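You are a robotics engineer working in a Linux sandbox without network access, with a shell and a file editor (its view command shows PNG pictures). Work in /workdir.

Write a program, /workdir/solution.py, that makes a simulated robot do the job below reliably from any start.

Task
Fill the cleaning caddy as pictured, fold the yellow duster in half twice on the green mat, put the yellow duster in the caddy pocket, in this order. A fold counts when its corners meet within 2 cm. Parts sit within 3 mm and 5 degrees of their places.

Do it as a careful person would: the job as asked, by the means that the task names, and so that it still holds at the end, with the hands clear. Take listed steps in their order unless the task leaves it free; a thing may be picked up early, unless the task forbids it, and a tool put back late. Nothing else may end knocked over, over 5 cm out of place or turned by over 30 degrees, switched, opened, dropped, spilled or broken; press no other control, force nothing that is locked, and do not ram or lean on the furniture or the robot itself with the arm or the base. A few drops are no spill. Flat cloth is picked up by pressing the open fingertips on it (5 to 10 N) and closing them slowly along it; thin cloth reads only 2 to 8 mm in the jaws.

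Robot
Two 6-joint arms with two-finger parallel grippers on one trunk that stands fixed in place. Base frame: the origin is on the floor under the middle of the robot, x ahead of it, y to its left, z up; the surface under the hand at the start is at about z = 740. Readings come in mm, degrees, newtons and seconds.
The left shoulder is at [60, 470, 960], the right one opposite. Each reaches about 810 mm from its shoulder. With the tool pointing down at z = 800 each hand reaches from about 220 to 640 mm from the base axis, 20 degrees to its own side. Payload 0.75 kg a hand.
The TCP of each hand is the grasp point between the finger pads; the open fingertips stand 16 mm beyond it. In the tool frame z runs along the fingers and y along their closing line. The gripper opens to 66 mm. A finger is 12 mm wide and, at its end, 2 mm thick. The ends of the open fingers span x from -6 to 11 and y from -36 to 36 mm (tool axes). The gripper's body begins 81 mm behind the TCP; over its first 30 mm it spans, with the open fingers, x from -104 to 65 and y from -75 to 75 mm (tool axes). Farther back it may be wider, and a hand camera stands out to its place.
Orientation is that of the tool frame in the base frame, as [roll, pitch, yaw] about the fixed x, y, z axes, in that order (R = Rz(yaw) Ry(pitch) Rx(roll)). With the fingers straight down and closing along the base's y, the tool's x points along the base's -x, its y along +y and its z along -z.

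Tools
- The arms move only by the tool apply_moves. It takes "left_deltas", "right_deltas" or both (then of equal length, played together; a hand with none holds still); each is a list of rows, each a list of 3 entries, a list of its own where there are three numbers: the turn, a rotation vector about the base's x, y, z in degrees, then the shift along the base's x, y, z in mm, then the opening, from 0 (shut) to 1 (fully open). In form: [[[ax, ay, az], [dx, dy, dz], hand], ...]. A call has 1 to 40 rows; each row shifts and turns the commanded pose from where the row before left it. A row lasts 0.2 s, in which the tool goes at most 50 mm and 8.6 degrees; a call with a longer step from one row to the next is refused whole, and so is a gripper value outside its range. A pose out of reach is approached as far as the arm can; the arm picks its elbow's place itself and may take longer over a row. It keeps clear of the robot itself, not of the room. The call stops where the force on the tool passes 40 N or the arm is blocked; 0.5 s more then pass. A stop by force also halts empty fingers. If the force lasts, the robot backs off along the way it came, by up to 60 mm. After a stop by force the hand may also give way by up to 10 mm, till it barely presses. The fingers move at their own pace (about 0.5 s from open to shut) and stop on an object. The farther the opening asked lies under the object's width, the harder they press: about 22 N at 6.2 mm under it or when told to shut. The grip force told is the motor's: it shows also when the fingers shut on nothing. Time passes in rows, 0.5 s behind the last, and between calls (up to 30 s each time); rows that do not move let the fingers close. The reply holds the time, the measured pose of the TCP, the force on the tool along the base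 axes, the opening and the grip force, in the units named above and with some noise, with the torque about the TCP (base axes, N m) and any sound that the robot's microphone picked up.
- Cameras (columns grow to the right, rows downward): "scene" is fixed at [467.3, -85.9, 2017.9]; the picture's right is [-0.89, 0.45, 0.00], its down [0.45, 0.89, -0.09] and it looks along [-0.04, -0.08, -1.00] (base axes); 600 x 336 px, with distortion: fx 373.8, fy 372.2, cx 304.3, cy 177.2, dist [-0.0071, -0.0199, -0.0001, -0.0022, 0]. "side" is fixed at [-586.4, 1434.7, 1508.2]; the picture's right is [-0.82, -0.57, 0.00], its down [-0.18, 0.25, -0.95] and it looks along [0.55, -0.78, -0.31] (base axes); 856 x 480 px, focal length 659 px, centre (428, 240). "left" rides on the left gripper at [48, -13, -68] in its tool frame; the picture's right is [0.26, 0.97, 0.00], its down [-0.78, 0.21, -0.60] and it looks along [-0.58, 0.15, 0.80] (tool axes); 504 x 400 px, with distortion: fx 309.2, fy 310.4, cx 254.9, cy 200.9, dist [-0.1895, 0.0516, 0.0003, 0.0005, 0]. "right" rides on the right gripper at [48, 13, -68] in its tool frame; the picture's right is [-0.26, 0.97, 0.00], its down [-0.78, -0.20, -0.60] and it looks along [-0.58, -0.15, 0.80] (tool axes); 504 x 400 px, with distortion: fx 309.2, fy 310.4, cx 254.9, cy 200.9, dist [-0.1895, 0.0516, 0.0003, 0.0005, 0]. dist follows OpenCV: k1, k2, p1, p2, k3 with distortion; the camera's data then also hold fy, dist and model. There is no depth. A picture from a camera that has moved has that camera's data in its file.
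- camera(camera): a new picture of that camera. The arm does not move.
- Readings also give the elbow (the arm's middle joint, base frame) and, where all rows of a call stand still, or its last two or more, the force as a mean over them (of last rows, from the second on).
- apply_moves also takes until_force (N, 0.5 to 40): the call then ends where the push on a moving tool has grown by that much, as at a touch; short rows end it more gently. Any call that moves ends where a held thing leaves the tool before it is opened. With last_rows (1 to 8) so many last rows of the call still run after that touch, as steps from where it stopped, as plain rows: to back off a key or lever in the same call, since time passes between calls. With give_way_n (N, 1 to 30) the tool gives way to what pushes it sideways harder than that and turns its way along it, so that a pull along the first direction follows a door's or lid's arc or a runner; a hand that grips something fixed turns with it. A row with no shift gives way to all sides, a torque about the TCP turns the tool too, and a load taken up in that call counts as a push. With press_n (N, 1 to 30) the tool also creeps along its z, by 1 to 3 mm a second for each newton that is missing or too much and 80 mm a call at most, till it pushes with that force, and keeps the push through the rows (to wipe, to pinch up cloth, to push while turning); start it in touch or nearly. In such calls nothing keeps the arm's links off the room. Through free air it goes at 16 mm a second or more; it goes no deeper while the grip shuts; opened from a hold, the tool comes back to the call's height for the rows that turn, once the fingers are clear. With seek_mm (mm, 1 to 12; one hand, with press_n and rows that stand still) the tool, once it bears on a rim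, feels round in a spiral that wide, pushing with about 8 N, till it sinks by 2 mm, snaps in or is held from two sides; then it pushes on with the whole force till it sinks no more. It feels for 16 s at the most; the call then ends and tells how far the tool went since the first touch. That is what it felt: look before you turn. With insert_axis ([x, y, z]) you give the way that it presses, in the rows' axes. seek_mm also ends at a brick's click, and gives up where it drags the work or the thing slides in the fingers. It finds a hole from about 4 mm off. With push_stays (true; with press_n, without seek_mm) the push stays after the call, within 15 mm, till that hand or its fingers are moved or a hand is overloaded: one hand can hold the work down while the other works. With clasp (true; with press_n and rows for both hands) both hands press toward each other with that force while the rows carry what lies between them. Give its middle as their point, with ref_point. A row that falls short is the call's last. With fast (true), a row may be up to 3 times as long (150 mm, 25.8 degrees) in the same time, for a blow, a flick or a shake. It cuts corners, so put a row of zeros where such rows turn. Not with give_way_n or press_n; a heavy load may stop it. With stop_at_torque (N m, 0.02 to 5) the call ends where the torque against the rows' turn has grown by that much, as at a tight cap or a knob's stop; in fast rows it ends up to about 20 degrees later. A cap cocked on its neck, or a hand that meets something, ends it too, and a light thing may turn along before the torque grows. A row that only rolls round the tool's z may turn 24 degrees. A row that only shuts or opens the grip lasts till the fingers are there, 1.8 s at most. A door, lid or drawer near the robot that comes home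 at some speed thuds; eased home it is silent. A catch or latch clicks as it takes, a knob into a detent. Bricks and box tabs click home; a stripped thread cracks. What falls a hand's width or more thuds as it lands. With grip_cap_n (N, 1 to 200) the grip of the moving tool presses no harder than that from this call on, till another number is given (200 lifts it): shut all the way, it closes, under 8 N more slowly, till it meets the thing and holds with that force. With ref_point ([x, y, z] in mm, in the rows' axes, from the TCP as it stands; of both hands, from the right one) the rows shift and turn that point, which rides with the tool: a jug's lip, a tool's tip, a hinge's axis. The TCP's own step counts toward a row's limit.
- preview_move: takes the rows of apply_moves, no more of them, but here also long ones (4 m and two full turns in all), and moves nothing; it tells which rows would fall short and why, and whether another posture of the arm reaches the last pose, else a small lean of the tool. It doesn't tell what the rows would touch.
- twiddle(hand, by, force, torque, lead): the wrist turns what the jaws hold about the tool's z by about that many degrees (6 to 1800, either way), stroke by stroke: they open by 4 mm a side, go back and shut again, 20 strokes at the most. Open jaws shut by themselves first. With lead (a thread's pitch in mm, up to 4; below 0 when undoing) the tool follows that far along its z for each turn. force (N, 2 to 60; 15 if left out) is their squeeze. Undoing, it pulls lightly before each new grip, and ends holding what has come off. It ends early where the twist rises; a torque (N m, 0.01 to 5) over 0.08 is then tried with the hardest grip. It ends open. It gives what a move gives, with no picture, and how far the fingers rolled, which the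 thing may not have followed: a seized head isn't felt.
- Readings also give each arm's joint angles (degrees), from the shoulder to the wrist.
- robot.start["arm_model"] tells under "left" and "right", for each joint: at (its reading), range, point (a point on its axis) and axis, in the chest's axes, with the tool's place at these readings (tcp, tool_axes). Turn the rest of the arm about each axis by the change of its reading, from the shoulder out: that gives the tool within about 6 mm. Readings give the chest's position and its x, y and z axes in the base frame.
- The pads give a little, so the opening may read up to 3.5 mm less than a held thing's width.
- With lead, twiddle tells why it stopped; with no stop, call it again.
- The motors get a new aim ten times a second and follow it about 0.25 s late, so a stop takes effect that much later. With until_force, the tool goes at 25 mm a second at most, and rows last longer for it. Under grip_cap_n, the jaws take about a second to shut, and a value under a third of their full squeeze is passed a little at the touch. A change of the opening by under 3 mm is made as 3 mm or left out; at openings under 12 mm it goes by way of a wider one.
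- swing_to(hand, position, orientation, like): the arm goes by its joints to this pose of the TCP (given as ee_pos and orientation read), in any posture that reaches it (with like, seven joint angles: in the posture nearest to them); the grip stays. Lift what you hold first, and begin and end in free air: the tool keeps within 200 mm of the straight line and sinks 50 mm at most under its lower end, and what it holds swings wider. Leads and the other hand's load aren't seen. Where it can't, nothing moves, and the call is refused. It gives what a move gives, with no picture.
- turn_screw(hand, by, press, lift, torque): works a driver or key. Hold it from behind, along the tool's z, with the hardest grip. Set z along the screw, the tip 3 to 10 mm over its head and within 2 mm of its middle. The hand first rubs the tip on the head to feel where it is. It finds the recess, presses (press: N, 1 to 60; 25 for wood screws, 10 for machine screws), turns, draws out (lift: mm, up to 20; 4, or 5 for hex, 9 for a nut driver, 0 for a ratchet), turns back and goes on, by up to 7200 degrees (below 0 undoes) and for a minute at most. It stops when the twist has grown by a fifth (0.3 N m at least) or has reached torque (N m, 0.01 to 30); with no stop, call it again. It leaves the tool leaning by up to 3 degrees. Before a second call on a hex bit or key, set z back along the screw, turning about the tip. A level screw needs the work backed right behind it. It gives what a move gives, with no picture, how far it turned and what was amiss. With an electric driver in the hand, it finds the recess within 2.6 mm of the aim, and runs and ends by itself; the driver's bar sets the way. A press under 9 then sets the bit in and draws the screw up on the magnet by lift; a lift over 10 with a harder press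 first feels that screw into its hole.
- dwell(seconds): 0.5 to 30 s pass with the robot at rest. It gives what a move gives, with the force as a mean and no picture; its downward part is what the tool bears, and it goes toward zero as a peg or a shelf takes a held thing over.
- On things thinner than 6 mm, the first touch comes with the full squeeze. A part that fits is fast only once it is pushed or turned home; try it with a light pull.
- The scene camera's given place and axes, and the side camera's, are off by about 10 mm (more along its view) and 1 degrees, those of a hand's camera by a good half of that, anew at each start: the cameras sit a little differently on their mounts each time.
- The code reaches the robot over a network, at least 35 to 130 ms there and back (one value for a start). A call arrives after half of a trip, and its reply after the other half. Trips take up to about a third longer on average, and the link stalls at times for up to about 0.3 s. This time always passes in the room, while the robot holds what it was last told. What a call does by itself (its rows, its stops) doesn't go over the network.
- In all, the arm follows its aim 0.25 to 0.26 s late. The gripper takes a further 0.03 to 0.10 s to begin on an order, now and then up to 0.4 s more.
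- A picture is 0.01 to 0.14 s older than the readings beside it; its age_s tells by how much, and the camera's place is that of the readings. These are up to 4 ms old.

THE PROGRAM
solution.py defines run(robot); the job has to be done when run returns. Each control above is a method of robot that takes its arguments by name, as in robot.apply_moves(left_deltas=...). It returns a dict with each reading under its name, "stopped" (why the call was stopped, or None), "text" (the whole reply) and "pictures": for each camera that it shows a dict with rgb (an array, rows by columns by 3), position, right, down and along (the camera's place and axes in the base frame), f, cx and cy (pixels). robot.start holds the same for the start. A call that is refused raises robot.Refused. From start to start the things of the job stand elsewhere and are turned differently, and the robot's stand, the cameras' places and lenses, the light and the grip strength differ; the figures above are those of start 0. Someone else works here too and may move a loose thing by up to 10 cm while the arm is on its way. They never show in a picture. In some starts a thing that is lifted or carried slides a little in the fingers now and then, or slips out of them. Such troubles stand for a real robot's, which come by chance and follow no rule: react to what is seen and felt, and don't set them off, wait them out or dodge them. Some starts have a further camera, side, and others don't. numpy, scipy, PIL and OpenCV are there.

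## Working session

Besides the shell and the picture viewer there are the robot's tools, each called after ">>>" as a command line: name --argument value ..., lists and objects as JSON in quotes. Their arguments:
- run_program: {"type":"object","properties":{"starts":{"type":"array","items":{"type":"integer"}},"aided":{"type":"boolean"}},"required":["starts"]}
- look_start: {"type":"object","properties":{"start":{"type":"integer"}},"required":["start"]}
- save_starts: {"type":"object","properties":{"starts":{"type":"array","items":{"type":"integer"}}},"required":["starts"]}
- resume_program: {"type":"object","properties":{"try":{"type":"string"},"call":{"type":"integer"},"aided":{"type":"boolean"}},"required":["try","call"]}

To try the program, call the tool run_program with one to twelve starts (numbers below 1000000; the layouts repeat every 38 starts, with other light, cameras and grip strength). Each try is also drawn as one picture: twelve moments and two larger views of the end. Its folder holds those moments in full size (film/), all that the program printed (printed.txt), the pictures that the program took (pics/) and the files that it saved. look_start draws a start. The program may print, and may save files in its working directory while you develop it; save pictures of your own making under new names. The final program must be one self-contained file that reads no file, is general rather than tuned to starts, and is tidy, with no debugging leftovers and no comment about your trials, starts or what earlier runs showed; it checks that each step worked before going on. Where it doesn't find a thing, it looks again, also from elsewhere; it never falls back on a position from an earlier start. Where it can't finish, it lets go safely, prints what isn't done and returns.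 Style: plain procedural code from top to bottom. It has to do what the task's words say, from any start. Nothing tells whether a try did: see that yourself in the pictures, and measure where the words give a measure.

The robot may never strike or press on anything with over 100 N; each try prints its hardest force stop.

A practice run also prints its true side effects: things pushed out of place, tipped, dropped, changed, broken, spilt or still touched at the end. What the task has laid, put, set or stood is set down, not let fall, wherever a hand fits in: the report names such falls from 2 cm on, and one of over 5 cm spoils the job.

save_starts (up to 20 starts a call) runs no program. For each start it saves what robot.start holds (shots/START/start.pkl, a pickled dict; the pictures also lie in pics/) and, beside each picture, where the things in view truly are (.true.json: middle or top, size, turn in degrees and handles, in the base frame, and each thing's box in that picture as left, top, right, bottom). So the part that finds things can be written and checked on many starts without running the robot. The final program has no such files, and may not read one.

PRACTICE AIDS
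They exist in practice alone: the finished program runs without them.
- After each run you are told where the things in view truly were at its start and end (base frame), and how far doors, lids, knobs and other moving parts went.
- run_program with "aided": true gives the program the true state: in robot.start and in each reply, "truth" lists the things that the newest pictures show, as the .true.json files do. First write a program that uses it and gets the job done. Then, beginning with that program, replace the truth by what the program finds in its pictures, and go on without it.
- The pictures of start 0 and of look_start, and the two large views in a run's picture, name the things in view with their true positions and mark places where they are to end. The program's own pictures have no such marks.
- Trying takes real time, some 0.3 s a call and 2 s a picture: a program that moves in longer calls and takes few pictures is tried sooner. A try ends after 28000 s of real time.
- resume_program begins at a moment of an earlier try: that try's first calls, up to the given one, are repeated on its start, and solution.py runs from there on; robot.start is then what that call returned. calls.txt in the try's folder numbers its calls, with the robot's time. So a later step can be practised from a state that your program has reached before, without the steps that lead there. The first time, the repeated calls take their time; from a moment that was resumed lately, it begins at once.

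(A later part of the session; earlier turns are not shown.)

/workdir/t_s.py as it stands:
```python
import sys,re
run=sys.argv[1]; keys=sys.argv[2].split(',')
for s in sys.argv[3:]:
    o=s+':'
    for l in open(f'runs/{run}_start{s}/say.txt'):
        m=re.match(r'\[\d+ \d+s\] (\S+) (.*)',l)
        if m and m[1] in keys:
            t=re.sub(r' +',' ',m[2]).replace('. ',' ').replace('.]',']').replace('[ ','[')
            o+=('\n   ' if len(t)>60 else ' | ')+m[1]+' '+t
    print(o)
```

>>> run_program --starts '[25,63,101,139,6,44,82,120]' --aided true

```text
start 25: the program ran to its end; ended at 146 s after 40 calls; force stops 0; side effects: none; picture: runs/032_start25/film.png
truly, at the start (base frame, mm): cleaning caddy middle [457.0, -351.0, 753.0], turned -86.0 degrees; contact spray can middle [427.0, 279.0, 792.0], turned 131.0 degrees; key polish bottle middle [557.0, 435.0, 788.0], turned 116.0 degrees; swab tube middle [473.0, 352.0, 782.0], turned -149.0 degrees; key brush middle [659.0, 313.0, 786.0], turned -10.0 degrees; head cleaner bottle middle [732.0, 371.0, 775.0], turned -66.0 degrees; fader grease pot middle [599.0, 293.0, 763.0], turned -95.0 degrees; dust blower middle [498.0, 279.0, 794.0], turned -48.0 degrees; cleaning cassette box middle [350.0, 383.0, 773.0], turned -75.0 degrees; screen wipes pack middle [316.0, 279.0, 770.0], turned -15.0 degrees; yellow duster middle [448.0, -10.0, 743.0], its own corners [[298.0, 131.0, 743.0], [306.0, -150.0, 744.0], [590.0, -146.0, 743.0], [581.0, 135.0, 743.0]], 100% lying open; green mat top [460.0, 15.0, 742.0], turned -90.0 degrees; caddy pocket top [384.0, -356.0, 746.0], turned -86.0 degrees; orange patch lead middle [455.0, 562.0, 742.0]; purple patch lead middle [545.0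, 562.0, 742.0]; caddy leaflet middle [744.0, 15.0, 873.0], turned -90.0 degrees
truly, at the end (base frame, mm): cleaning caddy middle [457.0, -351.0, 753.0], turned -86.0 degrees; contact spray can middle [427.0, 279.0, 792.0], turned 131.0 degrees; key polish bottle middle [557.0, 435.0, 788.0], turned 116.0 degrees; swab tube middle [473.0, 352.0, 782.0], turned -149.0 degrees; key brush middle [659.0, 313.0, 786.0], turned -10.0 degrees; head cleaner bottle middle [732.0, 371.0, 775.0], turned -66.0 degrees; fader grease pot middle [599.0, 293.0, 763.0], turned -95.0 degrees; dust blower middle [498.0, 279.0, 794.0], turned -48.0 degrees; cleaning cassette box middle [350.0, 383.0, 773.0], turned -75.0 degrees; screen wipes pack middle [316.0, 279.0, 770.0], turned -15.0 degrees; yellow duster middle [392.0, -348.0, 751.0], its own corners [[333.0, -271.0, 747.0], [319.0, -282.0, 753.0], [312.0, -292.0, 748.0], [320.0, -297.0, 747.0]], 28% lying open; green mat top [460.0, 15.0, 742.0], turned -90.0 degrees; caddy pocket top [384.0, -356.0, 746.0], turned -86.0 degrees; yellow patch lead middle [365.0, 637.0, 742.0]; yellow patch plug middle [343.0, 734.0, 745.0], turned -177.0 degrees; yellow patch plug middle [387.0, 734.0, 745.0], turned -176.0 degrees

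start 63: the program ran to its end; ended at 148 s after 45 calls; force stops 0; side effects: none; picture: runs/032_start63/film.png
truly, at the start (base frame, mm): cleaning caddy middle [457.0, -351.0, 753.0], turned -86.0 degrees; contact spray can middle [427.0, 279.0, 792.0], turned 131.0 degrees; key polish bottle middle [557.0, 435.0, 788.0], turned 116.0 degrees; swab tube middle [473.0, 352.0, 782.0], turned -149.0 degrees; key brush middle [659.0, 313.0, 786.0], turned -10.0 degrees; head cleaner bottle middle [732.0, 371.0, 775.0], turned -66.0 degrees; fader grease pot middle [599.0, 292.0, 763.0], turned -95.0 degrees; dust blower middle [498.0, 278.0, 794.0], turned -48.0 degrees; cleaning cassette box middle [350.0, 383.0, 773.0], turned -75.0 degrees; screen wipes pack middle [316.0, 279.0, 770.0], turned -15.0 degrees; yellow duster middle [448.0, -10.0, 743.0], its own corners [[298.0, 131.0, 743.0], [306.0, -150.0, 744.0], [590.0, -146.0, 743.0], [581.0, 135.0, 743.0]], 100% lying open; green mat top [460.0, 15.0, 742.0], turned -90.0 degrees; caddy pocket top [384.0, -356.0, 746.0], turned -86.0 degrees; caddy leaflet middle [744.0, 15.0, 873.0], turned -90.0 degrees
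truly, at the end (base frame, mm): cleaning caddy middle [457.0, -351.0, 753.0], turned -86.0 degrees; contact spray can middle [427.0, 279.0, 792.0], turned 131.0 degrees; key polish bottle middle [557.0, 435.0, 788.0], turned 116.0 degrees; swab tube middle [473.0, 352.0, 782.0], turned -149.0 degrees; key brush middle [659.0, 313.0, 786.0], turned -10.0 degrees; head cleaner bottle middle [732.0, 371.0, 775.0], turned -66.0 degrees; fader grease pot middle [599.0, 292.0, 763.0], turned -95.0 degrees; dust blower middle [498.0, 278.0, 794.0], turned -48.0 degrees; cleaning cassette box middle [350.0, 383.0, 773.0], turned -75.0 degrees; screen wipes pack middle [316.0, 279.0, 770.0], turned -15.0 degrees; yellow duster middle [390.0, -314.0, 755.0], its own corners [[418.0, -190.0, 741.0], [330.0, -288.0, 767.0], [320.0, -289.0, 765.0], [402.0, -199.0, 741.0]], 34% lying open; green mat top [460.0, 15.0, 742.0], turned -90.0 degrees; caddy pocket top [384.0, -356.0, 746.0], turned -86.0 degrees; yellow patch lead middle [365.0, 637.0, 742.0]; orange patch plug middle [433.0, 659.0, 745.0], turned -177.0 degrees; orange patch lead middle [455.0, 562.0, 742.0]

start 101: the program ran to its end; ended at 146 s after 40 calls; force stops 0; side effects: none; picture: runs/032_start101/film.png
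truly, at the start (base frame, mm): cleaning caddy middle [457.0, -351.0, 753.0], turned -86.0 degrees; contact spray can middle [427.0, 279.0, 792.0], turned 131.0 degrees; key polish bottle middle [557.0, 435.0, 788.0], turned 116.0 degrees; swab tube middle [473.0, 352.0, 782.0], turned -149.0 degrees; key brush middle [659.0, 313.0, 786.0], turned -10.0 degrees; head cleaner bottle middle [732.0, 371.0, 775.0], turned -66.0 degrees; fader grease pot middle [599.0, 292.0, 763.0], turned -95.0 degrees; dust blower middle [498.0, 278.0, 794.0], turned -48.0 degrees; cleaning cassette box middle [350.0, 383.0, 773.0], turned -75.0 degrees; screen wipes pack middle [316.0, 279.0, 770.0], turned -15.0 degrees; yellow duster middle [448.0, -10.0, 743.0], its own corners [[298.0, 131.0, 743.0], [306.0, -150.0, 744.0], [590.0, -146.0, 743.0], [581.0, 135.0, 743.0]], 100% lying open; green mat top [460.0, 15.0, 742.0], turned -90.0 degrees; caddy pocket top [384.0, -356.0, 746.0], turned -86.0 degrees; orange patch lead middle [455.0, 562.0, 742.0]; purple patch lead middle [545.0, 562.0, 742.0]; caddy leaflet middle [744.0, 15.0, 873.0], turned -90.0 degrees
truly, at the end (base frame, mm): cleaning caddy middle [457.0, -351.0, 753.0], turned -86.0 degrees; contact spray can middle [427.0, 279.0, 792.0], turned 131.0 degrees; key polish bottle middle [557.0, 435.0, 788.0], turned 116.0 degrees; swab tube middle [473.0, 352.0, 782.0], turned -149.0 degrees; key brush middle [659.0, 313.0, 786.0], turned -10.0 degrees; head cleaner bottle middle [732.0, 371.0, 775.0], turned -66.0 degrees; fader grease pot middle [599.0, 292.0, 763.0], turned -95.0 degrees; dust blower middle [498.0, 278.0, 794.0], turned -48.0 degrees; cleaning cassette box middle [350.0, 383.0, 773.0], turned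 -75.0 degrees; screen wipes pack middle [316.0, 279.0, 770.0], turned -15.0 degrees; yellow duster middle [387.0, -349.0, 750.0], its own corners [[312.0, -293.0, 747.0], [295.0, -316.0, 750.0], [292.0, -315.0, 747.0], [307.0, -314.0, 747.0]], 29% lying open; green mat top [460.0, 15.0, 742.0], turned -90.0 degrees; caddy pocket top [384.0, -356.0, 746.0], turned -86.0 degrees; yellow patch lead middle [365.0, 637.0, 742.0]; orange patch lead middle [455.0, 562.0, 742.0]; orange patch plug middle [477.0, 659.0, 745.0], turned -176.0 degrees

start 139: the program ran to its end; ended at 161 s after 43 calls; force stops 0; side effects: none; picture: runs/032_start139/film.png
truly, at the start (base frame, mm): cleaning caddy middle [457.0, -351.0, 753.0], turned -86.0 degrees; contact spray can middle [427.0, 279.0, 792.0], turned 131.0 degrees; key polish bottle middle [557.0, 435.0, 788.0], turned 116.0 degrees; swab tube middle [473.0, 352.0, 782.0], turned -149.0 degrees; key brush middle [659.0, 313.0, 786.0], turned -10.0 degrees; head cleaner bottle middle [732.0, 371.0, 775.0], turned -66.0 degrees; fader grease pot middle [599.0, 292.0, 763.0], turned -95.0 degrees; dust blower middle [498.0, 278.0, 794.0], turned -48.0 degrees; cleaning cassette box middle [350.0, 383.0, 773.0], turned -75.0 degrees; screen wipes pack middle [316.0, 279.0, 770.0], turned -15.0 degrees; yellow duster middle [448.0, -10.0, 743.0], its own corners [[298.0, 131.0, 743.0], [306.0, -150.0, 744.0], [590.0, -146.0, 743.0], [581.0, 135.0, 743.0]], 100% lying open; green mat top [460.0, 15.0, 742.0], turned -90.0 degrees; caddy pocket top [384.0, -356.0, 746.0], turned -86.0 degrees; yellow patch plug middle [343.0, 734.0, 745.0], turned -177.0 degrees; yellow patch plug middle [387.0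, 734.0, 745.0], turned -176.0 degrees; yellow patch lead middle [365.0, 637.0, 742.0]
truly, at the end (base frame, mm): cleaning caddy middle [457.0, -351.0, 753.0], turned -86.0 degrees; contact spray can middle [427.0, 279.0, 792.0], turned 131.0 degrees; key polish bottle middle [557.0, 435.0, 788.0], turned 116.0 degrees; swab tube middle [473.0, 352.0, 782.0], turned -149.0 degrees; key brush middle [659.0, 313.0, 786.0], turned -10.0 degrees; head cleaner bottle middle [732.0, 371.0, 775.0], turned -66.0 degrees; fader grease pot middle [599.0, 292.0, 763.0], turned -95.0 degrees; dust blower middle [498.0, 278.0, 794.0], turned -48.0 degrees; cleaning cassette box middle [350.0, 383.0, 773.0], turned -75.0 degrees; screen wipes pack middle [316.0, 279.0, 770.0], turned -15.0 degrees; yellow duster middle [387.0, -315.0, 755.0], its own corners [[399.0, -190.0, 741.0], [330.0, -281.0, 767.0], [327.0, -288.0, 764.0], [386.0, -203.0, 742.0]], 34% lying open; green mat top [460.0, 15.0, 742.0], turned -90.0 degrees; caddy pocket top [384.0, -356.0, 746.0], turned -86.0 degrees; yellow patch lead middle [365.0, 637.0, 742.0]; yellow patch plug middle [343.0, 734.0, 745.0], turned -177.0 degrees; yellow patch plug middle [387.0, 734.0, 745.0], turned -176.0 degrees

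start 6: the program ran to its end; ended at 161 s after 51 calls; force stops 0; side effects: none; picture: runs/032_start6/film.png
truly, at the start (base frame, mm): cleaning caddy middle [464.0, -347.0, 753.0], turned -80.0 degrees; contact spray can middle [631.0, 370.0, 792.0], turned 12.0 degrees; key polish bottle middle [752.0, 305.0, 788.0], turned -61.0 degrees; swab tube middle [378.0, 331.0, 782.0], turned -53.0 degrees; key brush middle [497.0, 314.0, 786.0], turned -1.0 degrees; head cleaner bottle middle [391.0, 260.0, 775.0], turned -114.0 degrees; fader grease pot middle [303.0, 300.0, 763.0], turned 80.0 degrees; dust blower middle [585.0, 444.0, 794.0], turned -179.0 degrees; cleaning cassette box middle [437.0, 412.0, 773.0], turned -73.0 degrees; screen wipes pack middle [563.0, 325.0, 770.0], turned 84.0 degrees; yellow duster middle [449.0, 23.0, 743.0], its own corners [[302.0, 168.0, 743.0], [304.0, -113.0, 744.0], [587.0, -116.0, 743.0], [586.0, 165.0, 743.0]], 100% lying open; green mat top [460.0, 15.0, 742.0], turned -90.0 degrees; caddy pocket top [392.0, -359.0, 746.0], turned -80.0 degrees; yellow patch plug middle [343.0, 734.0, 745.0], turned -177.0 degrees; yellow patch plug middle [387.0, 734.0, 745.0], turned -176.0 degrees; yellow patch lead middle [365.0, 637.0, 742.0]
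truly, at the end (base frame, mm): cleaning caddy middle [464.0, -347.0, 753.0], turned -80.0 degrees; contact spray can middle [631.0, 370.0, 792.0], turned 12.0 degrees; key polish bottle middle [752.0, 305.0, 788.0], turned -61.0 degrees; swab tube middle [378.0, 331.0, 782.0], turned -53.0 degrees; key brush middle [497.0, 314.0, 786.0], turned -1.0 degrees; head cleaner bottle middle [391.0, 260.0, 775.0], turned -114.0 degrees; fader grease pot middle [303.0, 300.0, 763.0], turned 80.0 degrees; dust blower middle [585.0, 444.0, 794.0], turned -179.0 degrees; cleaning cassette box middle [437.0, 412.0, 773.0], turned -73.0 degrees; screen wipes pack middle [563.0, 325.0, 770.0], turned 84.0 degrees; yellow duster middle [394.0, -313.0, 760.0], its own corners [[405.0, -178.0, 741.0], [295.0, -331.0, 749.0], [295.0, -330.0, 747.0], [424.0, -190.0, 741.0]], 32% lying open; green mat top [460.0, 15.0, 742.0], turned -90.0 degrees; caddy pocket top [392.0, -359.0, 746.0], turned -80.0 degrees; yellow patch lead middle [365.0, 637.0, 742.0]; yellow patch plug middle [343.0, 734.0, 745.0], turned -177.0 degrees; yellow patch plug middle [387.0, 734.0, 745.0], turned -176.0 degrees

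start 44: the program ran to its end; ended at 134 s after 35 calls; force stops 1, the hardest at 40 N; side effects: care cloth is still touched; picture: runs/032_start44/film.png
truly, at the start (base frame, mm): cleaning caddy middle [464.0, -347.0, 753.0], turned -80.0 degrees; contact spray can middle [631.0, 370.0, 792.0], turned 12.0 degrees; key polish bottle middle [752.0, 305.0, 788.0], turned -61.0 degrees; swab tube middle [378.0, 331.0, 782.0], turned -53.0 degrees; key brush middle [497.0, 314.0, 786.0], turned -1.0 degrees; head cleaner bottle middle [391.0, 260.0, 775.0], turned -114.0 degrees; fader grease pot middle [303.0, 300.0, 763.0], turned 80.0 degrees; dust blower middle [585.0, 444.0, 794.0], turned -179.0 degrees; cleaning cassette box middle [437.0, 412.0, 773.0], turned -73.0 degrees; screen wipes pack middle [563.0, 325.0, 770.0], turned 84.0 degrees; yellow duster middle [449.0, 23.0, 743.0], its own corners [[302.0, 168.0, 743.0], [304.0, -113.0, 744.0], [587.0, -116.0, 743.0], [586.0, 165.0, 743.0]], 100% lying open; green mat top [460.0, 15.0, 742.0], turned -90.0 degrees; caddy pocket top [392.0, -359.0, 746.0], turned -80.0 degrees
truly, at the end (base frame, mm): cleaning caddy middle [464.0, -347.0, 753.0], turned -80.0 degrees; contact spray can middle [631.0, 370.0, 792.0], turned 12.0 degrees; key polish bottle middle [752.0, 305.0, 788.0], turned -61.0 degrees; swab tube middle [378.0, 331.0, 782.0], turned -53.0 degrees; key brush middle [497.0, 314.0, 786.0], turned -1.0 degrees; head cleaner bottle middle [391.0, 260.0, 775.0], turned -114.0 degrees; fader grease pot middle [303.0, 300.0, 763.0], turned 80.0 degrees; dust blower middle [585.0, 444.0, 794.0], turned -179.0 degrees; cleaning cassette box middle [437.0,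 412.0, 773.0], turned -73.0 degrees; screen wipes pack middle [563.0, 325.0, 770.0], turned 84.0 degrees; yellow duster middle [382.0, -79.0, 750.0], its own corners [[300.0, -20.0, 743.0], [295.0, -53.0, 748.0], [298.0, -53.0, 745.0], [299.0, -38.0, 744.0]], 27% lying open; green mat top [460.0, 15.0, 742.0], turned -90.0 degrees; caddy pocket top [392.0, -359.0, 746.0], turned -80.0 degrees; yellow patch lead middle [365.0, 637.0, 742.0]; yellow patch plug middle [343.0, 734.0, 745.0], turned -177.0 degrees; yellow patch plug middle [387.0, 734.0, 745.0], turned -176.0 degrees
^^^^^^^^^^^^^^^^^^^^^^^^^^^^^^^
  File "solution.py", line 1775, in pinch
    return play(bot, aims, {hand: openings / FULL_OPENING for hand in tools})
  File "solution.py", line 255, in play
    raise Trouble(reason)
<run_path>.Trouble: stopped in row 13 (right hand): the force on the tool passed its limit at 40 N (the readings are from after the stop); the commanded pose is now the measured one

start 82: the program ran to its end; ended at 100 s after 29 calls; force stops 0; side effects: care cloth is still touched; picture: runs/032_start82/film.png
truly, at the start (base frame, mm): cleaning caddy middle [464.0, -347.0, 753.0], turned -80.0 degrees; contact spray can middle [631.0, 370.0, 792.0], turned 12.0 degrees; key polish bottle middle [752.0, 305.0, 788.0], turned -61.0 degrees; swab tube middle [378.0, 331.0, 782.0], turned -53.0 degrees; key brush middle [497.0, 314.0, 786.0], turned -1.0 degrees; head cleaner bottle middle [391.0, 260.0, 775.0], turned -114.0 degrees; fader grease pot middle [303.0, 299.0, 763.0], turned 80.0 degrees; dust blower middle [585.0, 443.0, 794.0], turned -179.0 degrees; cleaning cassette box middle [438.0, 412.0, 773.0], turned -73.0 degrees; screen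 wipes pack middle [563.0, 325.0, 770.0], turned 84.0 degrees; yellow duster middle [449.0, 23.0, 743.0], its own corners [[302.0, 168.0, 743.0], [304.0, -113.0, 744.0], [587.0, -116.0, 743.0], [586.0, 164.0, 743.0]], 100% lying open; green mat top [460.0, 15.0, 742.0], turned -90.0 degrees; caddy pocket top [392.0, -360.0, 746.0], turned -80.0 degrees; caddy leaflet middle [744.0, 15.0, 873.0], turned -90.0 degrees
truly, at the end (base frame, mm): cleaning caddy middle [464.0, -347.0, 753.0], turned -80.0 degrees; contact spray can middle [631.0, 370.0, 792.0], turned 12.0 degrees; key polish bottle middle [752.0, 305.0, 788.0], turned -61.0 degrees; swab tube middle [378.0, 331.0, 782.0], turned -53.0 degrees; key brush middle [497.0, 314.0, 786.0], turned -1.0 degrees; head cleaner bottle middle [391.0, 260.0, 775.0], turned -114.0 degrees; fader grease pot middle [303.0, 299.0, 763.0], turned 80.0 degrees; dust blower middle [585.0, 443.0, 794.0], turned -179.0 degrees; cleaning cassette box middle [438.0, 412.0, 773.0], turned -73.0 degrees; screen wipes pack middle [563.0, 325.0, 770.0], turned 84.0 degrees; yellow duster middle [377.0, -16.0, 747.0], its own corners [[336.0, 129.0, 745.0], [274.0, -113.0, 746.0], [275.0, -113.0, 743.0], [342.0, 122.0, 743.0]], 49% lying open; green mat top [460.0, 15.0, 742.0], turned -90.0 degrees; caddy pocket top [392.0, -360.0, 746.0], turned -80.0 degrees; caddy leaflet middle [744.0, 15.0, 873.0], turned -90.0 degrees
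 "solution.py", line 260, in follow
    play(bot, {hand: aims_for(hand, bot[hand], paths[hand]) for hand in paths}, grips)
    ~~~~^^^^^^^^^^^^^^^^^^^^^^^^^^^^^^^^^^^^^^^^^^^^^^^^^^^^^^^^^^^^^^^^^^^^^^^^^^^^^^
  File "solution.py", line 255, in play
    raise Trouble(reason)
<run_path>.Trouble: stopped in row 4 (right hand): the held thing left the tool; the commanded pose is now the measured one

start 120: the program ran to its end; ended at 153 s after 43 calls; force stops 0; side effects: none; picture: runs/032_start120/film.png
truly, at the start (base frame, mm): cleaning caddy middle [464.0, -347.0, 753.0], turned -80.0 degrees; contact spray can middle [631.0, 370.0, 792.0], turned 12.0 degrees; key polish bottle middle [752.0, 305.0, 788.0], turned -61.0 degrees; swab tube middle [378.0, 331.0, 782.0], turned -53.0 degrees; key brush middle [497.0, 314.0, 786.0], turned -1.0 degrees; head cleaner bottle middle [391.0, 260.0, 775.0], turned -114.0 degrees; fader grease pot middle [303.0, 299.0, 763.0], turned 80.0 degrees; dust blower middle [585.0, 443.0, 794.0], turned -179.0 degrees; cleaning cassette box middle [438.0, 412.0, 773.0], turned -73.0 degrees; screen wipes pack middle [563.0, 325.0, 770.0], turned 84.0 degrees; yellow duster middle [449.0, 23.0, 743.0], its own corners [[302.0, 168.0, 743.0], [304.0, -113.0, 744.0], [587.0, -116.0, 743.0], [586.0, 164.0, 743.0]], 100% lying open; green mat top [460.0, 15.0, 742.0], turned -90.0 degrees; caddy pocket top [392.0, -360.0, 746.0], turned -80.0 degrees; yellow patch plug middle [343.0, 734.0, 745.0], turned -177.0 degrees; yellow patch plug middle [387.0, 734.0, 745.0], turned -176.0 degrees; yellow patch lead middle [365.0, 637.0, 742.0]
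truly, at the end (base frame, mm): cleaning caddy middle [464.0, -347.0, 753.0], turned -80.0 degrees; contact spray can middle [631.0, 370.0, 792.0], turned 12.0 degrees; key polish bottle middle [752.0, 305.0, 788.0], turned -61.0 degrees; swab tube middle [378.0, 331.0, 782.0], turned -53.0 degrees; key brush middle [497.0, 314.0, 786.0], turned -1.0 degrees; head cleaner bottle middle [391.0, 260.0, 775.0], turned -114.0 degrees; fader grease pot middle [303.0, 299.0, 763.0], turned 80.0 degrees; dust blower middle [585.0, 443.0, 794.0], turned -179.0 degrees; cleaning cassette box middle [438.0, 412.0, 773.0], turned -73.0 degrees; screen wipes pack middle [563.0, 325.0, 770.0], turned 84.0 degrees; yellow duster middle [393.0, -323.0, 754.0], its own corners [[413.0, -196.0, 741.0], [331.0, -302.0, 769.0], [322.0, -306.0, 766.0], [390.0, -209.0, 741.0]], 35% lying open; green mat top [460.0, 15.0, 742.0], turned -90.0 degrees; caddy pocket top [392.0, -360.0, 746.0], turned -80.0 degrees; yellow patch lead middle [365.0, 637.0, 742.0]; yellow patch plug middle [343.0, 734.0, 745.0], turned -177.0 degrees; yellow patch plug middle [387.0, 734.0, 745.0], turned -176.0 degrees
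```

```bash
cd /workdir && python3 t_s.py 032 cfg,gaps,H,R1,R2,C3,R3,in,plan3,pinch 25 63 101 139 6 44 82 120; cat t_m.py
```

```text
25: | cfg 0 50 | gaps 2.2 2.2 | H [13 20 15 15] | R1 [8 -5] [6 -4] | gaps 5.0 7.7 | H [13 20 9 11] | R2 [10 0 -8 -3] [4 0 -12 -19] max 26 top 770 | plan3 1.6 [6 15 25 25 25 15 15] [0 180] | gaps 4.2 | C3 [9 0 -9 -3] [6 0 -10 -17] max 26 top 780 | R3 [15 0 -8 0] [10 0 -9 -15] max 30 top 773 | in [-75 -58 3]
63: | cfg 1 50 | gaps 3.9 3.5 | H [15 19 15 17] | R1 [7 -6] [5 -6]
   pinch stopped stopped in row 12 (right hand): the held thing left the tool; the commanded pose is now the measured one | gaps 3.2 5.5 | H [13 23 12 14] | R2 [12 0 -6 -2] [16 0 -4 2] max 27 top 771 | plan3 1.4 [6 10 15 15 15 15 15 15] [0 180] | gaps 8.3 | C3 [13 0 -6 -1] [18 0 -1 5] max 26 top 784 | R3 [95 0 -10 78] [92 0 0 84] max 141 top 778 | in [-115 -8 8]
101: | cfg 0 40 | gaps 4.3 3.3 | H [14 19 13 15] | R1 [8 -3] [2 -4] | gaps 3.0 6.3 | H [16 23 13 14] | R2 [11 0 -4 2] [0 0 -2 -17] max 19 top 776 | plan3 1.6 [8 15 25 25 25 15 15] [0 180] | gaps 6.6 | C3 [12 0 -4 5] [4 0 0 -14] max 19 top 776 | R3 [19 0 -3 12] [22 0 1 1] max 30 top 769 | in [-52 -79 2]
139: | cfg 1 40 | gaps 2.2 2.2 | H [15 21 15 16] | R1 [8 -4] [2 -4] | gaps 6.2 5.3 | H [14 22 14 14] | R2 [7 0 -5 1] [5 0 -13 -12] max 22 top 770 | plan3 1.4 [8 10 15 15 15 15 15 15] [0 180] | gaps 2.0 | C3 [7 0 -6 0] [5 0 -12 -11] max 21 top 774 | R3 [75 0 -3 61] [86 0 -7 74] max 124 top 775 | in [-117 -15 8]
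6: | cfg 0 50 | gaps 2.3 2.3 | H [15 19 13 17] | R1 [8 -4] [3 -2]
   pinch stopped stopped in row 11 (right hand): the held thing left the tool; the commanded pose is now the measured one
   pinch stopped stopped in row 13 (right hand): the held thing left the tool; the commanded pose is now the measured one | gaps 3.5 7.5 | H [16 22 15 15] | R2 [9 0 -1 5] [5 0 -2 -12] max 18 top 772 | plan3 1.5 [6 15 25 25 25 15 15] [0 180] | gaps 5.5 | C3 [10 0 0 6] [7 0 0 -11] max 18 top 772 | R3 [135 0 0 152] [132 0 1 116] max 191 top 791 | in [-107 -19 -2]
44: | cfg 1 50 | gaps 4.7 3.1 | H [13 17 13 18] | R1 [11 -2] [1 -2]
   pinch stopped stopped in row 13 (right hand): the held thing left the tool; the commanded pose is now the measured one | gaps 3.4 3.1 | H [17 22 17 15] | R2 [9 0 -1 2] [16 0 -10 0] max 28 top 770 | plan3 1.3 [6 10 15 15 15 15 15 15] [0 180]
   pinch stopped stopped in row 13 (right hand): the force on the tool passed its limit at 40 N (the readings are from after the stop); the commanded pose is now the measured one
82: | cfg 0 40 | gaps 4.6 2.3 | H [15 18 12 17] | R1 [7 -3] [1 -3]
   pinch stopped stopped in row 10 (right hand): the held thing left the tool; the commanded pose is now the measured one | gaps 4.0 0.0
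120: | cfg 1 40 | gaps 3.6 2.1 | H [13 19 13 15] | R1 [8 -4] [3 -2]
   pinch stopped stopped in row 13 (right hand): the held thing left the tool; the commanded pose is now the measured one | gaps 3.4 6.3 | H [14 23 13 15] | R2 [10 0 -4 1] [7 0 -2 4] max 17 top 766 | plan3 1.3 [8 10 15 15 15 15 15 15] [0 180] | gaps 3.8 | C3 [15 0 -4 3] [17 0 2 8] max 24 top 768 | R3 [99 0 -10 74] [90 0 -2 81] max 145 top 779 | in [-110 -9 8]
"""t_m.py out cols scale run:n1,n2.. : montage of logged pictures (n<0 counts from the end; 'a' all after tag)"""
from dev import *
out,cols,scale=sys.argv[1],int(sys.argv[2]),float(sys.argv[3]); ims=[];lab=[]
for a in sys.argv[4:]:
    run,ns=a.split(':'); L=[e for e in pickle.load(open(f'runs/{run}/log.pkl','rb')) if e['call']=='camera']
    if ns[0].isalpha(): E=[e for e in L if e['tag'].startswith(ns) and e['kw']['camera']!='scene']
    else: E=[L[int(n)] if int(n)<0 else [e for e in L if e['n']==int(n)][0] for n in ns.split(',')]
    for e in E:
        c=e['kw']['camera']; ims.append(e['reply']['pictures'][c]['rgb'][...,::-1].copy()); lab.append(f"{run[4:]} {e['n']} {c}")
mont(ims,cols,out,scale,lab)
```

```bash
cd /workdir && python3 t_m.py v/a.png 4 0.8 "032_start25:yellow duster 3" "032_start101:yellow duster 3" "032_start6:yellow duster 3" "032_start63:yellow duster 3"
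```

```text
(no output)
```

View /workdir/v/a.png

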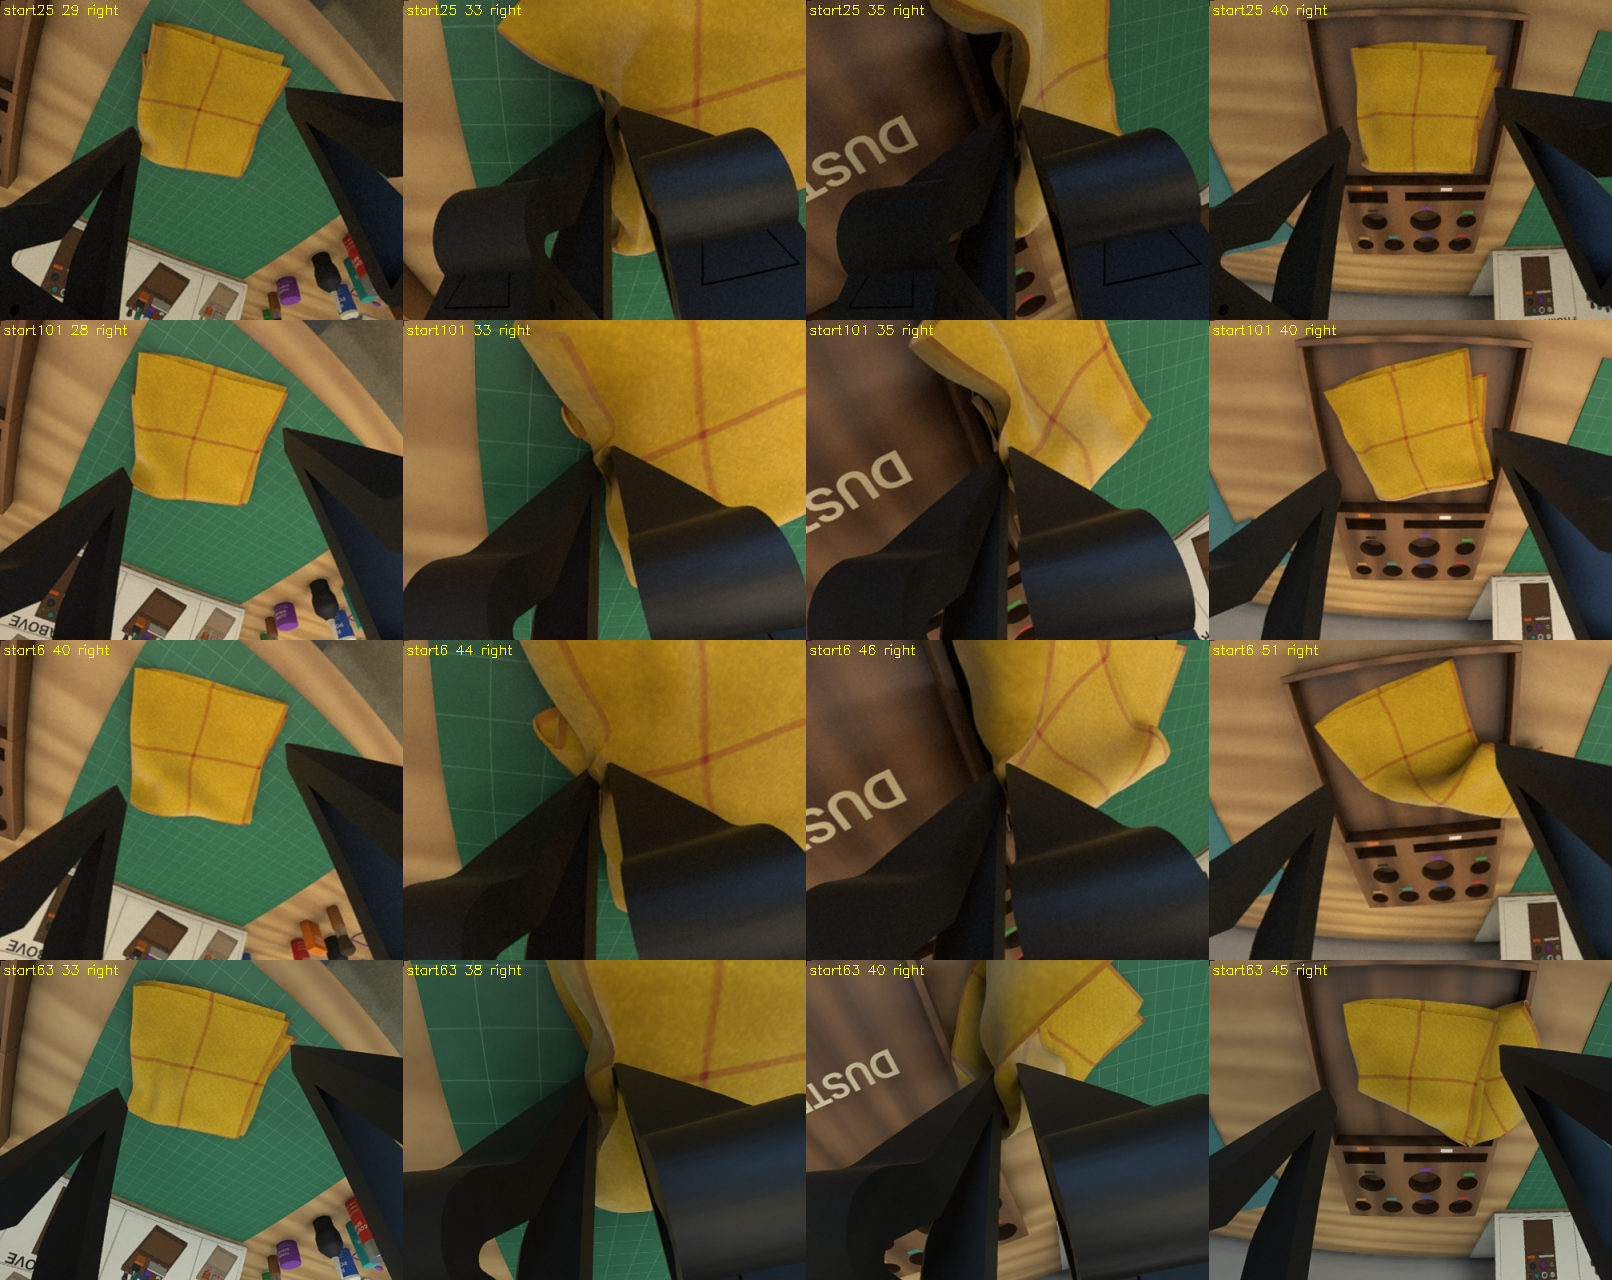

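```bash
cd /workdir; for i in 3 4 5 6 7 8 9 10 11 12 13 14 15 16; do echo "== e$i: $(wc -l < e$i.py) $(grep -m3 -E '^def |\"\"\"' e$i.py | tr '\n' ' ' | cut -c1-200)"; done; ls runs | sed 's/_start.*//' | uniq -c | tr '\n' ' '
```

```text
== e3: 31 def experiment(bot): 
== e4: 14 def experiment(bot): 
== e5: 101 def carry_path(hand, a, Ra, b, Rb, shape, count, t0=.15, t1=.75): def experiment(bot): 
== e6: 184 def carry_path(hand, a, Ra, b, Rb, shape, count, t0=.15, t1=.75): def leaned(bot, hand, point, R, towards, lean, gap=20):     """the tool at a point, its back leaning towards a direction as far as it 
== e7: 119 def result(bot, label): def observe(bot, z): def axes_of(C): 
== e8: 81 def experiment(bot): 
== e9: 70 def experiment(bot): 
== e10: 44 def experiment(bot): 
== e11: 48 def experiment(bot): 
== e12: 34 def arm_points(hand, p, R, gap=40): def apart(left, right): def experiment(bot): 
== e13: 8 def experiment(bot): 
== e14: 49 def plan2(bot, points, across, order): def experiment(bot): 
== e15: 46 def plan2(bot, points, across, leans): def experiment(bot): 
== e16: 39 def experiment(bot): 
      1 003       1 004       4 005       1 006       1 007       6 008       4 009       2 010       8 011       4 012       3 013       1 014       4 015      12 016      12 017      12 018      12 019      12 020      12 021      12 022       2 023      12 024       1 025       3 026       6 027       9 028       1 029       1 030       1 031       8 032 grep: warning: stray \ before "
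grep: warning: stray \ before "
grep: warning: stray \ before "
grep: warning: stray \ before "
grep: warning: stray \ before "
grep: warning: stray \ before "
grep: warning: stray \ before "
grep: warning: stray \ before "
grep: warning: stray \ before "
grep: warning: stray \ before "
grep: warning: stray \ before "
grep: warning: stray \ before "
grep: warning: stray \ before "
grep: warning: stray \ before "
grep: warning: stray \ before "
grep: warning: stray \ before "
grep: warning: stray \ before "
grep: warning: stray \ before "
grep: warning: stray \ before "
grep: warning: stray \ before "
grep: warning: stray \ before "
grep: warning: stray \ before "
grep: warning: stray \ before "
grep: warning: stray \ before "
grep: warning: stray \ before "
grep: warning: stray \ before "
grep: warning: stray \ before "
grep: warning: stray \ before "
grep: warning: stray \ before "
grep: warning: stray \ before "
grep: warning: stray \ before "
grep: warning: stray \ before "
grep: warning: stray \ before "
grep: warning: stray \ before "
grep: warning: stray \ before "
grep: warning: stray \ before "
grep: warning: stray \ before "
grep: warning: stray \ before "
grep: warning: stray \ before "
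grep: warning: stray \ before "
grep: warning: stray \ before "
grep: warning: stray \ before "
```

```bash
cd /workdir && for r in 017 018 019 020 021 022; do echo "== $r"; for d in $(ls -d runs/${r}_* | head -3); do grep -E "cfg|R1|R2|R3|result" $d/say.txt | cut -c1-150 | tr '\n' ';' | sed 's/\[[0-9]* [0-9]*s\]//g; s/  */ /g' | cut -c1-330; echo; done; done; cat e7.py | head -125
```

```text
== 017



== 018



== 019



== 020



== 021



== 022



STARTS = [25, 63, 101, 139, 6, 44, 82, 120, 24, 62, 100, 138]
#        inset, gap, lean
FIRST = [(12, 40, 25), (12, 32, 25), (6, 40, 25)] * 4
#          inset from the spine, gap
SECOND = [(70, 40), (70, 58), (45, 40), (25, 40), (100, 40), (12, 40), (45, 58), (25, 58), (70, 40), (45, 40), (125, 40), (25, 40)]
#       out, gap, lean
THIRD = [(10, 60, 6), (10, 66, 0), (12, 50, 8), (10, 66, 10)] * 3


def result(bot, label):
    C = true_corners(bot)
    say(label, *[(c - C[0]).round() for c in C[1:]], 'max %.0f' % max(norm(a - b) for a in C for b in C), 'top', TRUTH['yellow duster']['top_z'])


def observe(bot, z):
    park(bot, HANDS, obstacles(bot))
    view = look(bot, 'scene')
    bot['outline'] = duster_outline([view], bot['mat'], 210, z)
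    C = corners_of(bot['outline'])
    say('seen', *C[:, :2].round())
    return C


def axes_of(C):
    return unit(C[3] + C[2] - C[0] - C[1]), unit(C[0] + C[3] - C[1] - C[2])


def experiment(bot):
    quick_bearings(bot)
    bot['parts'] = {n: seat(bot['caddy'], n) for n in PARTS}
    real = {n: (at_height(cal_point(bot, TRUTH[n]['centre']), TRUTH[n]['foot_top_z'][0]), rot_z(TRUTH[n]['yaw'] * ('size' in PARTS[n]))) for n in PARTS if n in TRUTH}
    TAG[0] = 'yellow duster 1'
    inset, gap, lean = FIRST[STARTS.index(START)]
    say('first', inset, gap, lean)
    C = observe(bot, CLOTH_TOP)
    say('err', *(C - true_corners(bot))[:, :2].round())
    u, v = axes_of(C)
    mat = at_height(bot['mat'], MAT_TOP)
    spine = at_height([max(345, mat[0] - 140), np.clip(C.mean(0)[1], mat[1] - 35, mat[1] + 35)], MAT_TOP)
    L = DUSTER_HALF - gap / 2
    plans = {}
    for h in HANDS:
        side = -SENSE[h] * v * (DUSTER_HALF - inset)
        a = C.mean(0) + side
        ways = [(a, heading(-u), 0, 0), (a + L * UP, heading(-u), 0, 30)] + draping(spine + side + u * gap / 2, heading(-u), L, lean)
        cost, plans[h] = plan_stations(bot, h, ways, gap)
        say('plan', h, round(cost, 1), plans[h][:, 4], plans[h][0, 5:])
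    pinch(bot, {h: pose_at(plans[h][0]) for h in HANDS}, gap)
    tell(bot, 'closed')
    follow(bot, {h: (lambda p: p + p[-1:] * 3)(through(h, plans[h][:3])) for h in HANDS})
    tell(bot, 'hang')
    follow(bot, {h: (lambda p: p + p[-1:] * 2)(through(h, plans[h][2:], 7)) for h in HANDS})
    release(bot, HANDS, -u)
    T = true_corners(bot)
    say('RESULT', (T[3] - T[0]).round(), (T[2] - T[1]).round(), 'top', TRUTH['yellow duster']['top_z'])

    TAG[0] = 'yellow duster 2'
    C = observe(bot, MAT_TOP + 4)
    tell(bot, 'strip')
    inset, gap = SECOND[STARTS.index(START)]
    say('second', inset, gap)
    u, v = axes_of(C)
    inspect(bot, 'right', C.mean(0), facing('right', C.mean(0)), 330, obstacles(bot))
    a = (C[0] + C[1]) / 2 + u * inset
    L = DUSTER_HALF - gap / 2
    end = at_height(a + v * (mat[1] - 115 - a[1] + gap / 2), MAT_TOP)
    hang = max(L, np.hypot(141, max(inset, 141 - inset)) - gap / 2 - 15)
    ways = [(a, heading(-v), 0, 0), (a + L * UP, heading(-v), 0, 30)] + draping(end + 2 * UP, heading(-v), hang, 20)
    cost, plan = plan_stations(bot, 'right', ways, gap)
    say('plan', round(cost, 1), plan[:, 4], plan[0, 5:])
    pinch(bot, {'right': pose_at(plan[0])}, gap)
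    tell(bot, 'closed2')
    look(bot, 'right')
    follow(bot, {'right': (lambda p: p + p[-1:] * 3)(through('right', plan[:3]))})
    tell(bot, 'hang2')
    look(bot, 'right')
    if 'side' in bot['robot'].start['pictures']:
        look(bot, 'side')
    follow(bot, {'right': (lambda p: p + p[-1:] * 2)(through('right', plan[2:], 7))})
    tell(bot, 'there2')
    release(bot, ['right'], -v)
    result(bot, 'RESULT2')

    TAG[0] = 'yellow duster 3'
    C = observe(bot, MAT_TOP + 8)
    inspect(bot, 'right', C.mean(0), facing('right', C.mean(0)), 250, obstacles(bot))
    out, gap, lean = THIRD[STARTS.index(START)]
    say('third', out, gap, lean)
    u, v = axes_of(C)
    a = (C[1] + C[2]) / 2
    near = bot['outline'][np.abs((bot['outline'] - a) @ u) < 12]
    a = at_height(a + v * (np.min((near - a) @ v) + gap / 2 - out), MAT_TOP + 4)
    held = a + v * gap / 2
    L = DUSTER_HALF - (gap - out)
    pocket = bot['caddy'][0] + bot['caddy'][1] @ POCKET
    options = []
    for k in range(4):
        towards = heading(-v) + wrap(heading(bot['caddy'][1][:, 0]) + 90 * k - heading(-v))
        end = pocket + rot_z(towards)[:, 0] * (70 - (gap - out)) + 3 * UP
        way = draping(end, towards, L - 15, 0)
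        top = at_height(way[0][0], pocket[2] + L + 70)
        ways = [(a, heading(-v), lean, 0), (held + v * L * .5 + (L + 10) * UP, heading(-v), 0, 30), (at_height(held + v * L * .4, top[2]), heading(-v), 0, 30),
                (top, towards, 0, 30), (at_height(top, way[0][0][2] + 15), towards, 0, 30)] + way
        options.append((*plan_stations(bot, 'right', ways, gap), towards))
    cost, plan, towards = min(options, key=lambda o: o[0] + abs(o[2] - heading(-v)) / 60)
    say('plan', [round(o[0], 1) for o in options], towards, plan[:, 4], plan[0, 5:])
    pinch(bot, {'right': pose_at(plan[0])}, gap, v * gap / 2)
    tell(bot, 'closed3')
    look(bot, 'right')
    plan[0, :3] = held
    follow(bot, {'right': (lambda p: p + p[-1:] * 3)(through('right', plan[:4]))})
    tell(bot, 'hang3')
    look(bot, 'right')
    follow(bot, {'right': (lambda p: p + p[-1:] * 2)(through('right', plan[3:], 7))})
    tell(bot, 'there3')
    release(bot, ['right'], rot_z(towards)[:, 0])
    result(bot, 'RESULT3')
    inspect(bot, 'right', pocket, facing('right', pocket), 260, obstacles(bot))
    result(bot, 'END')
```

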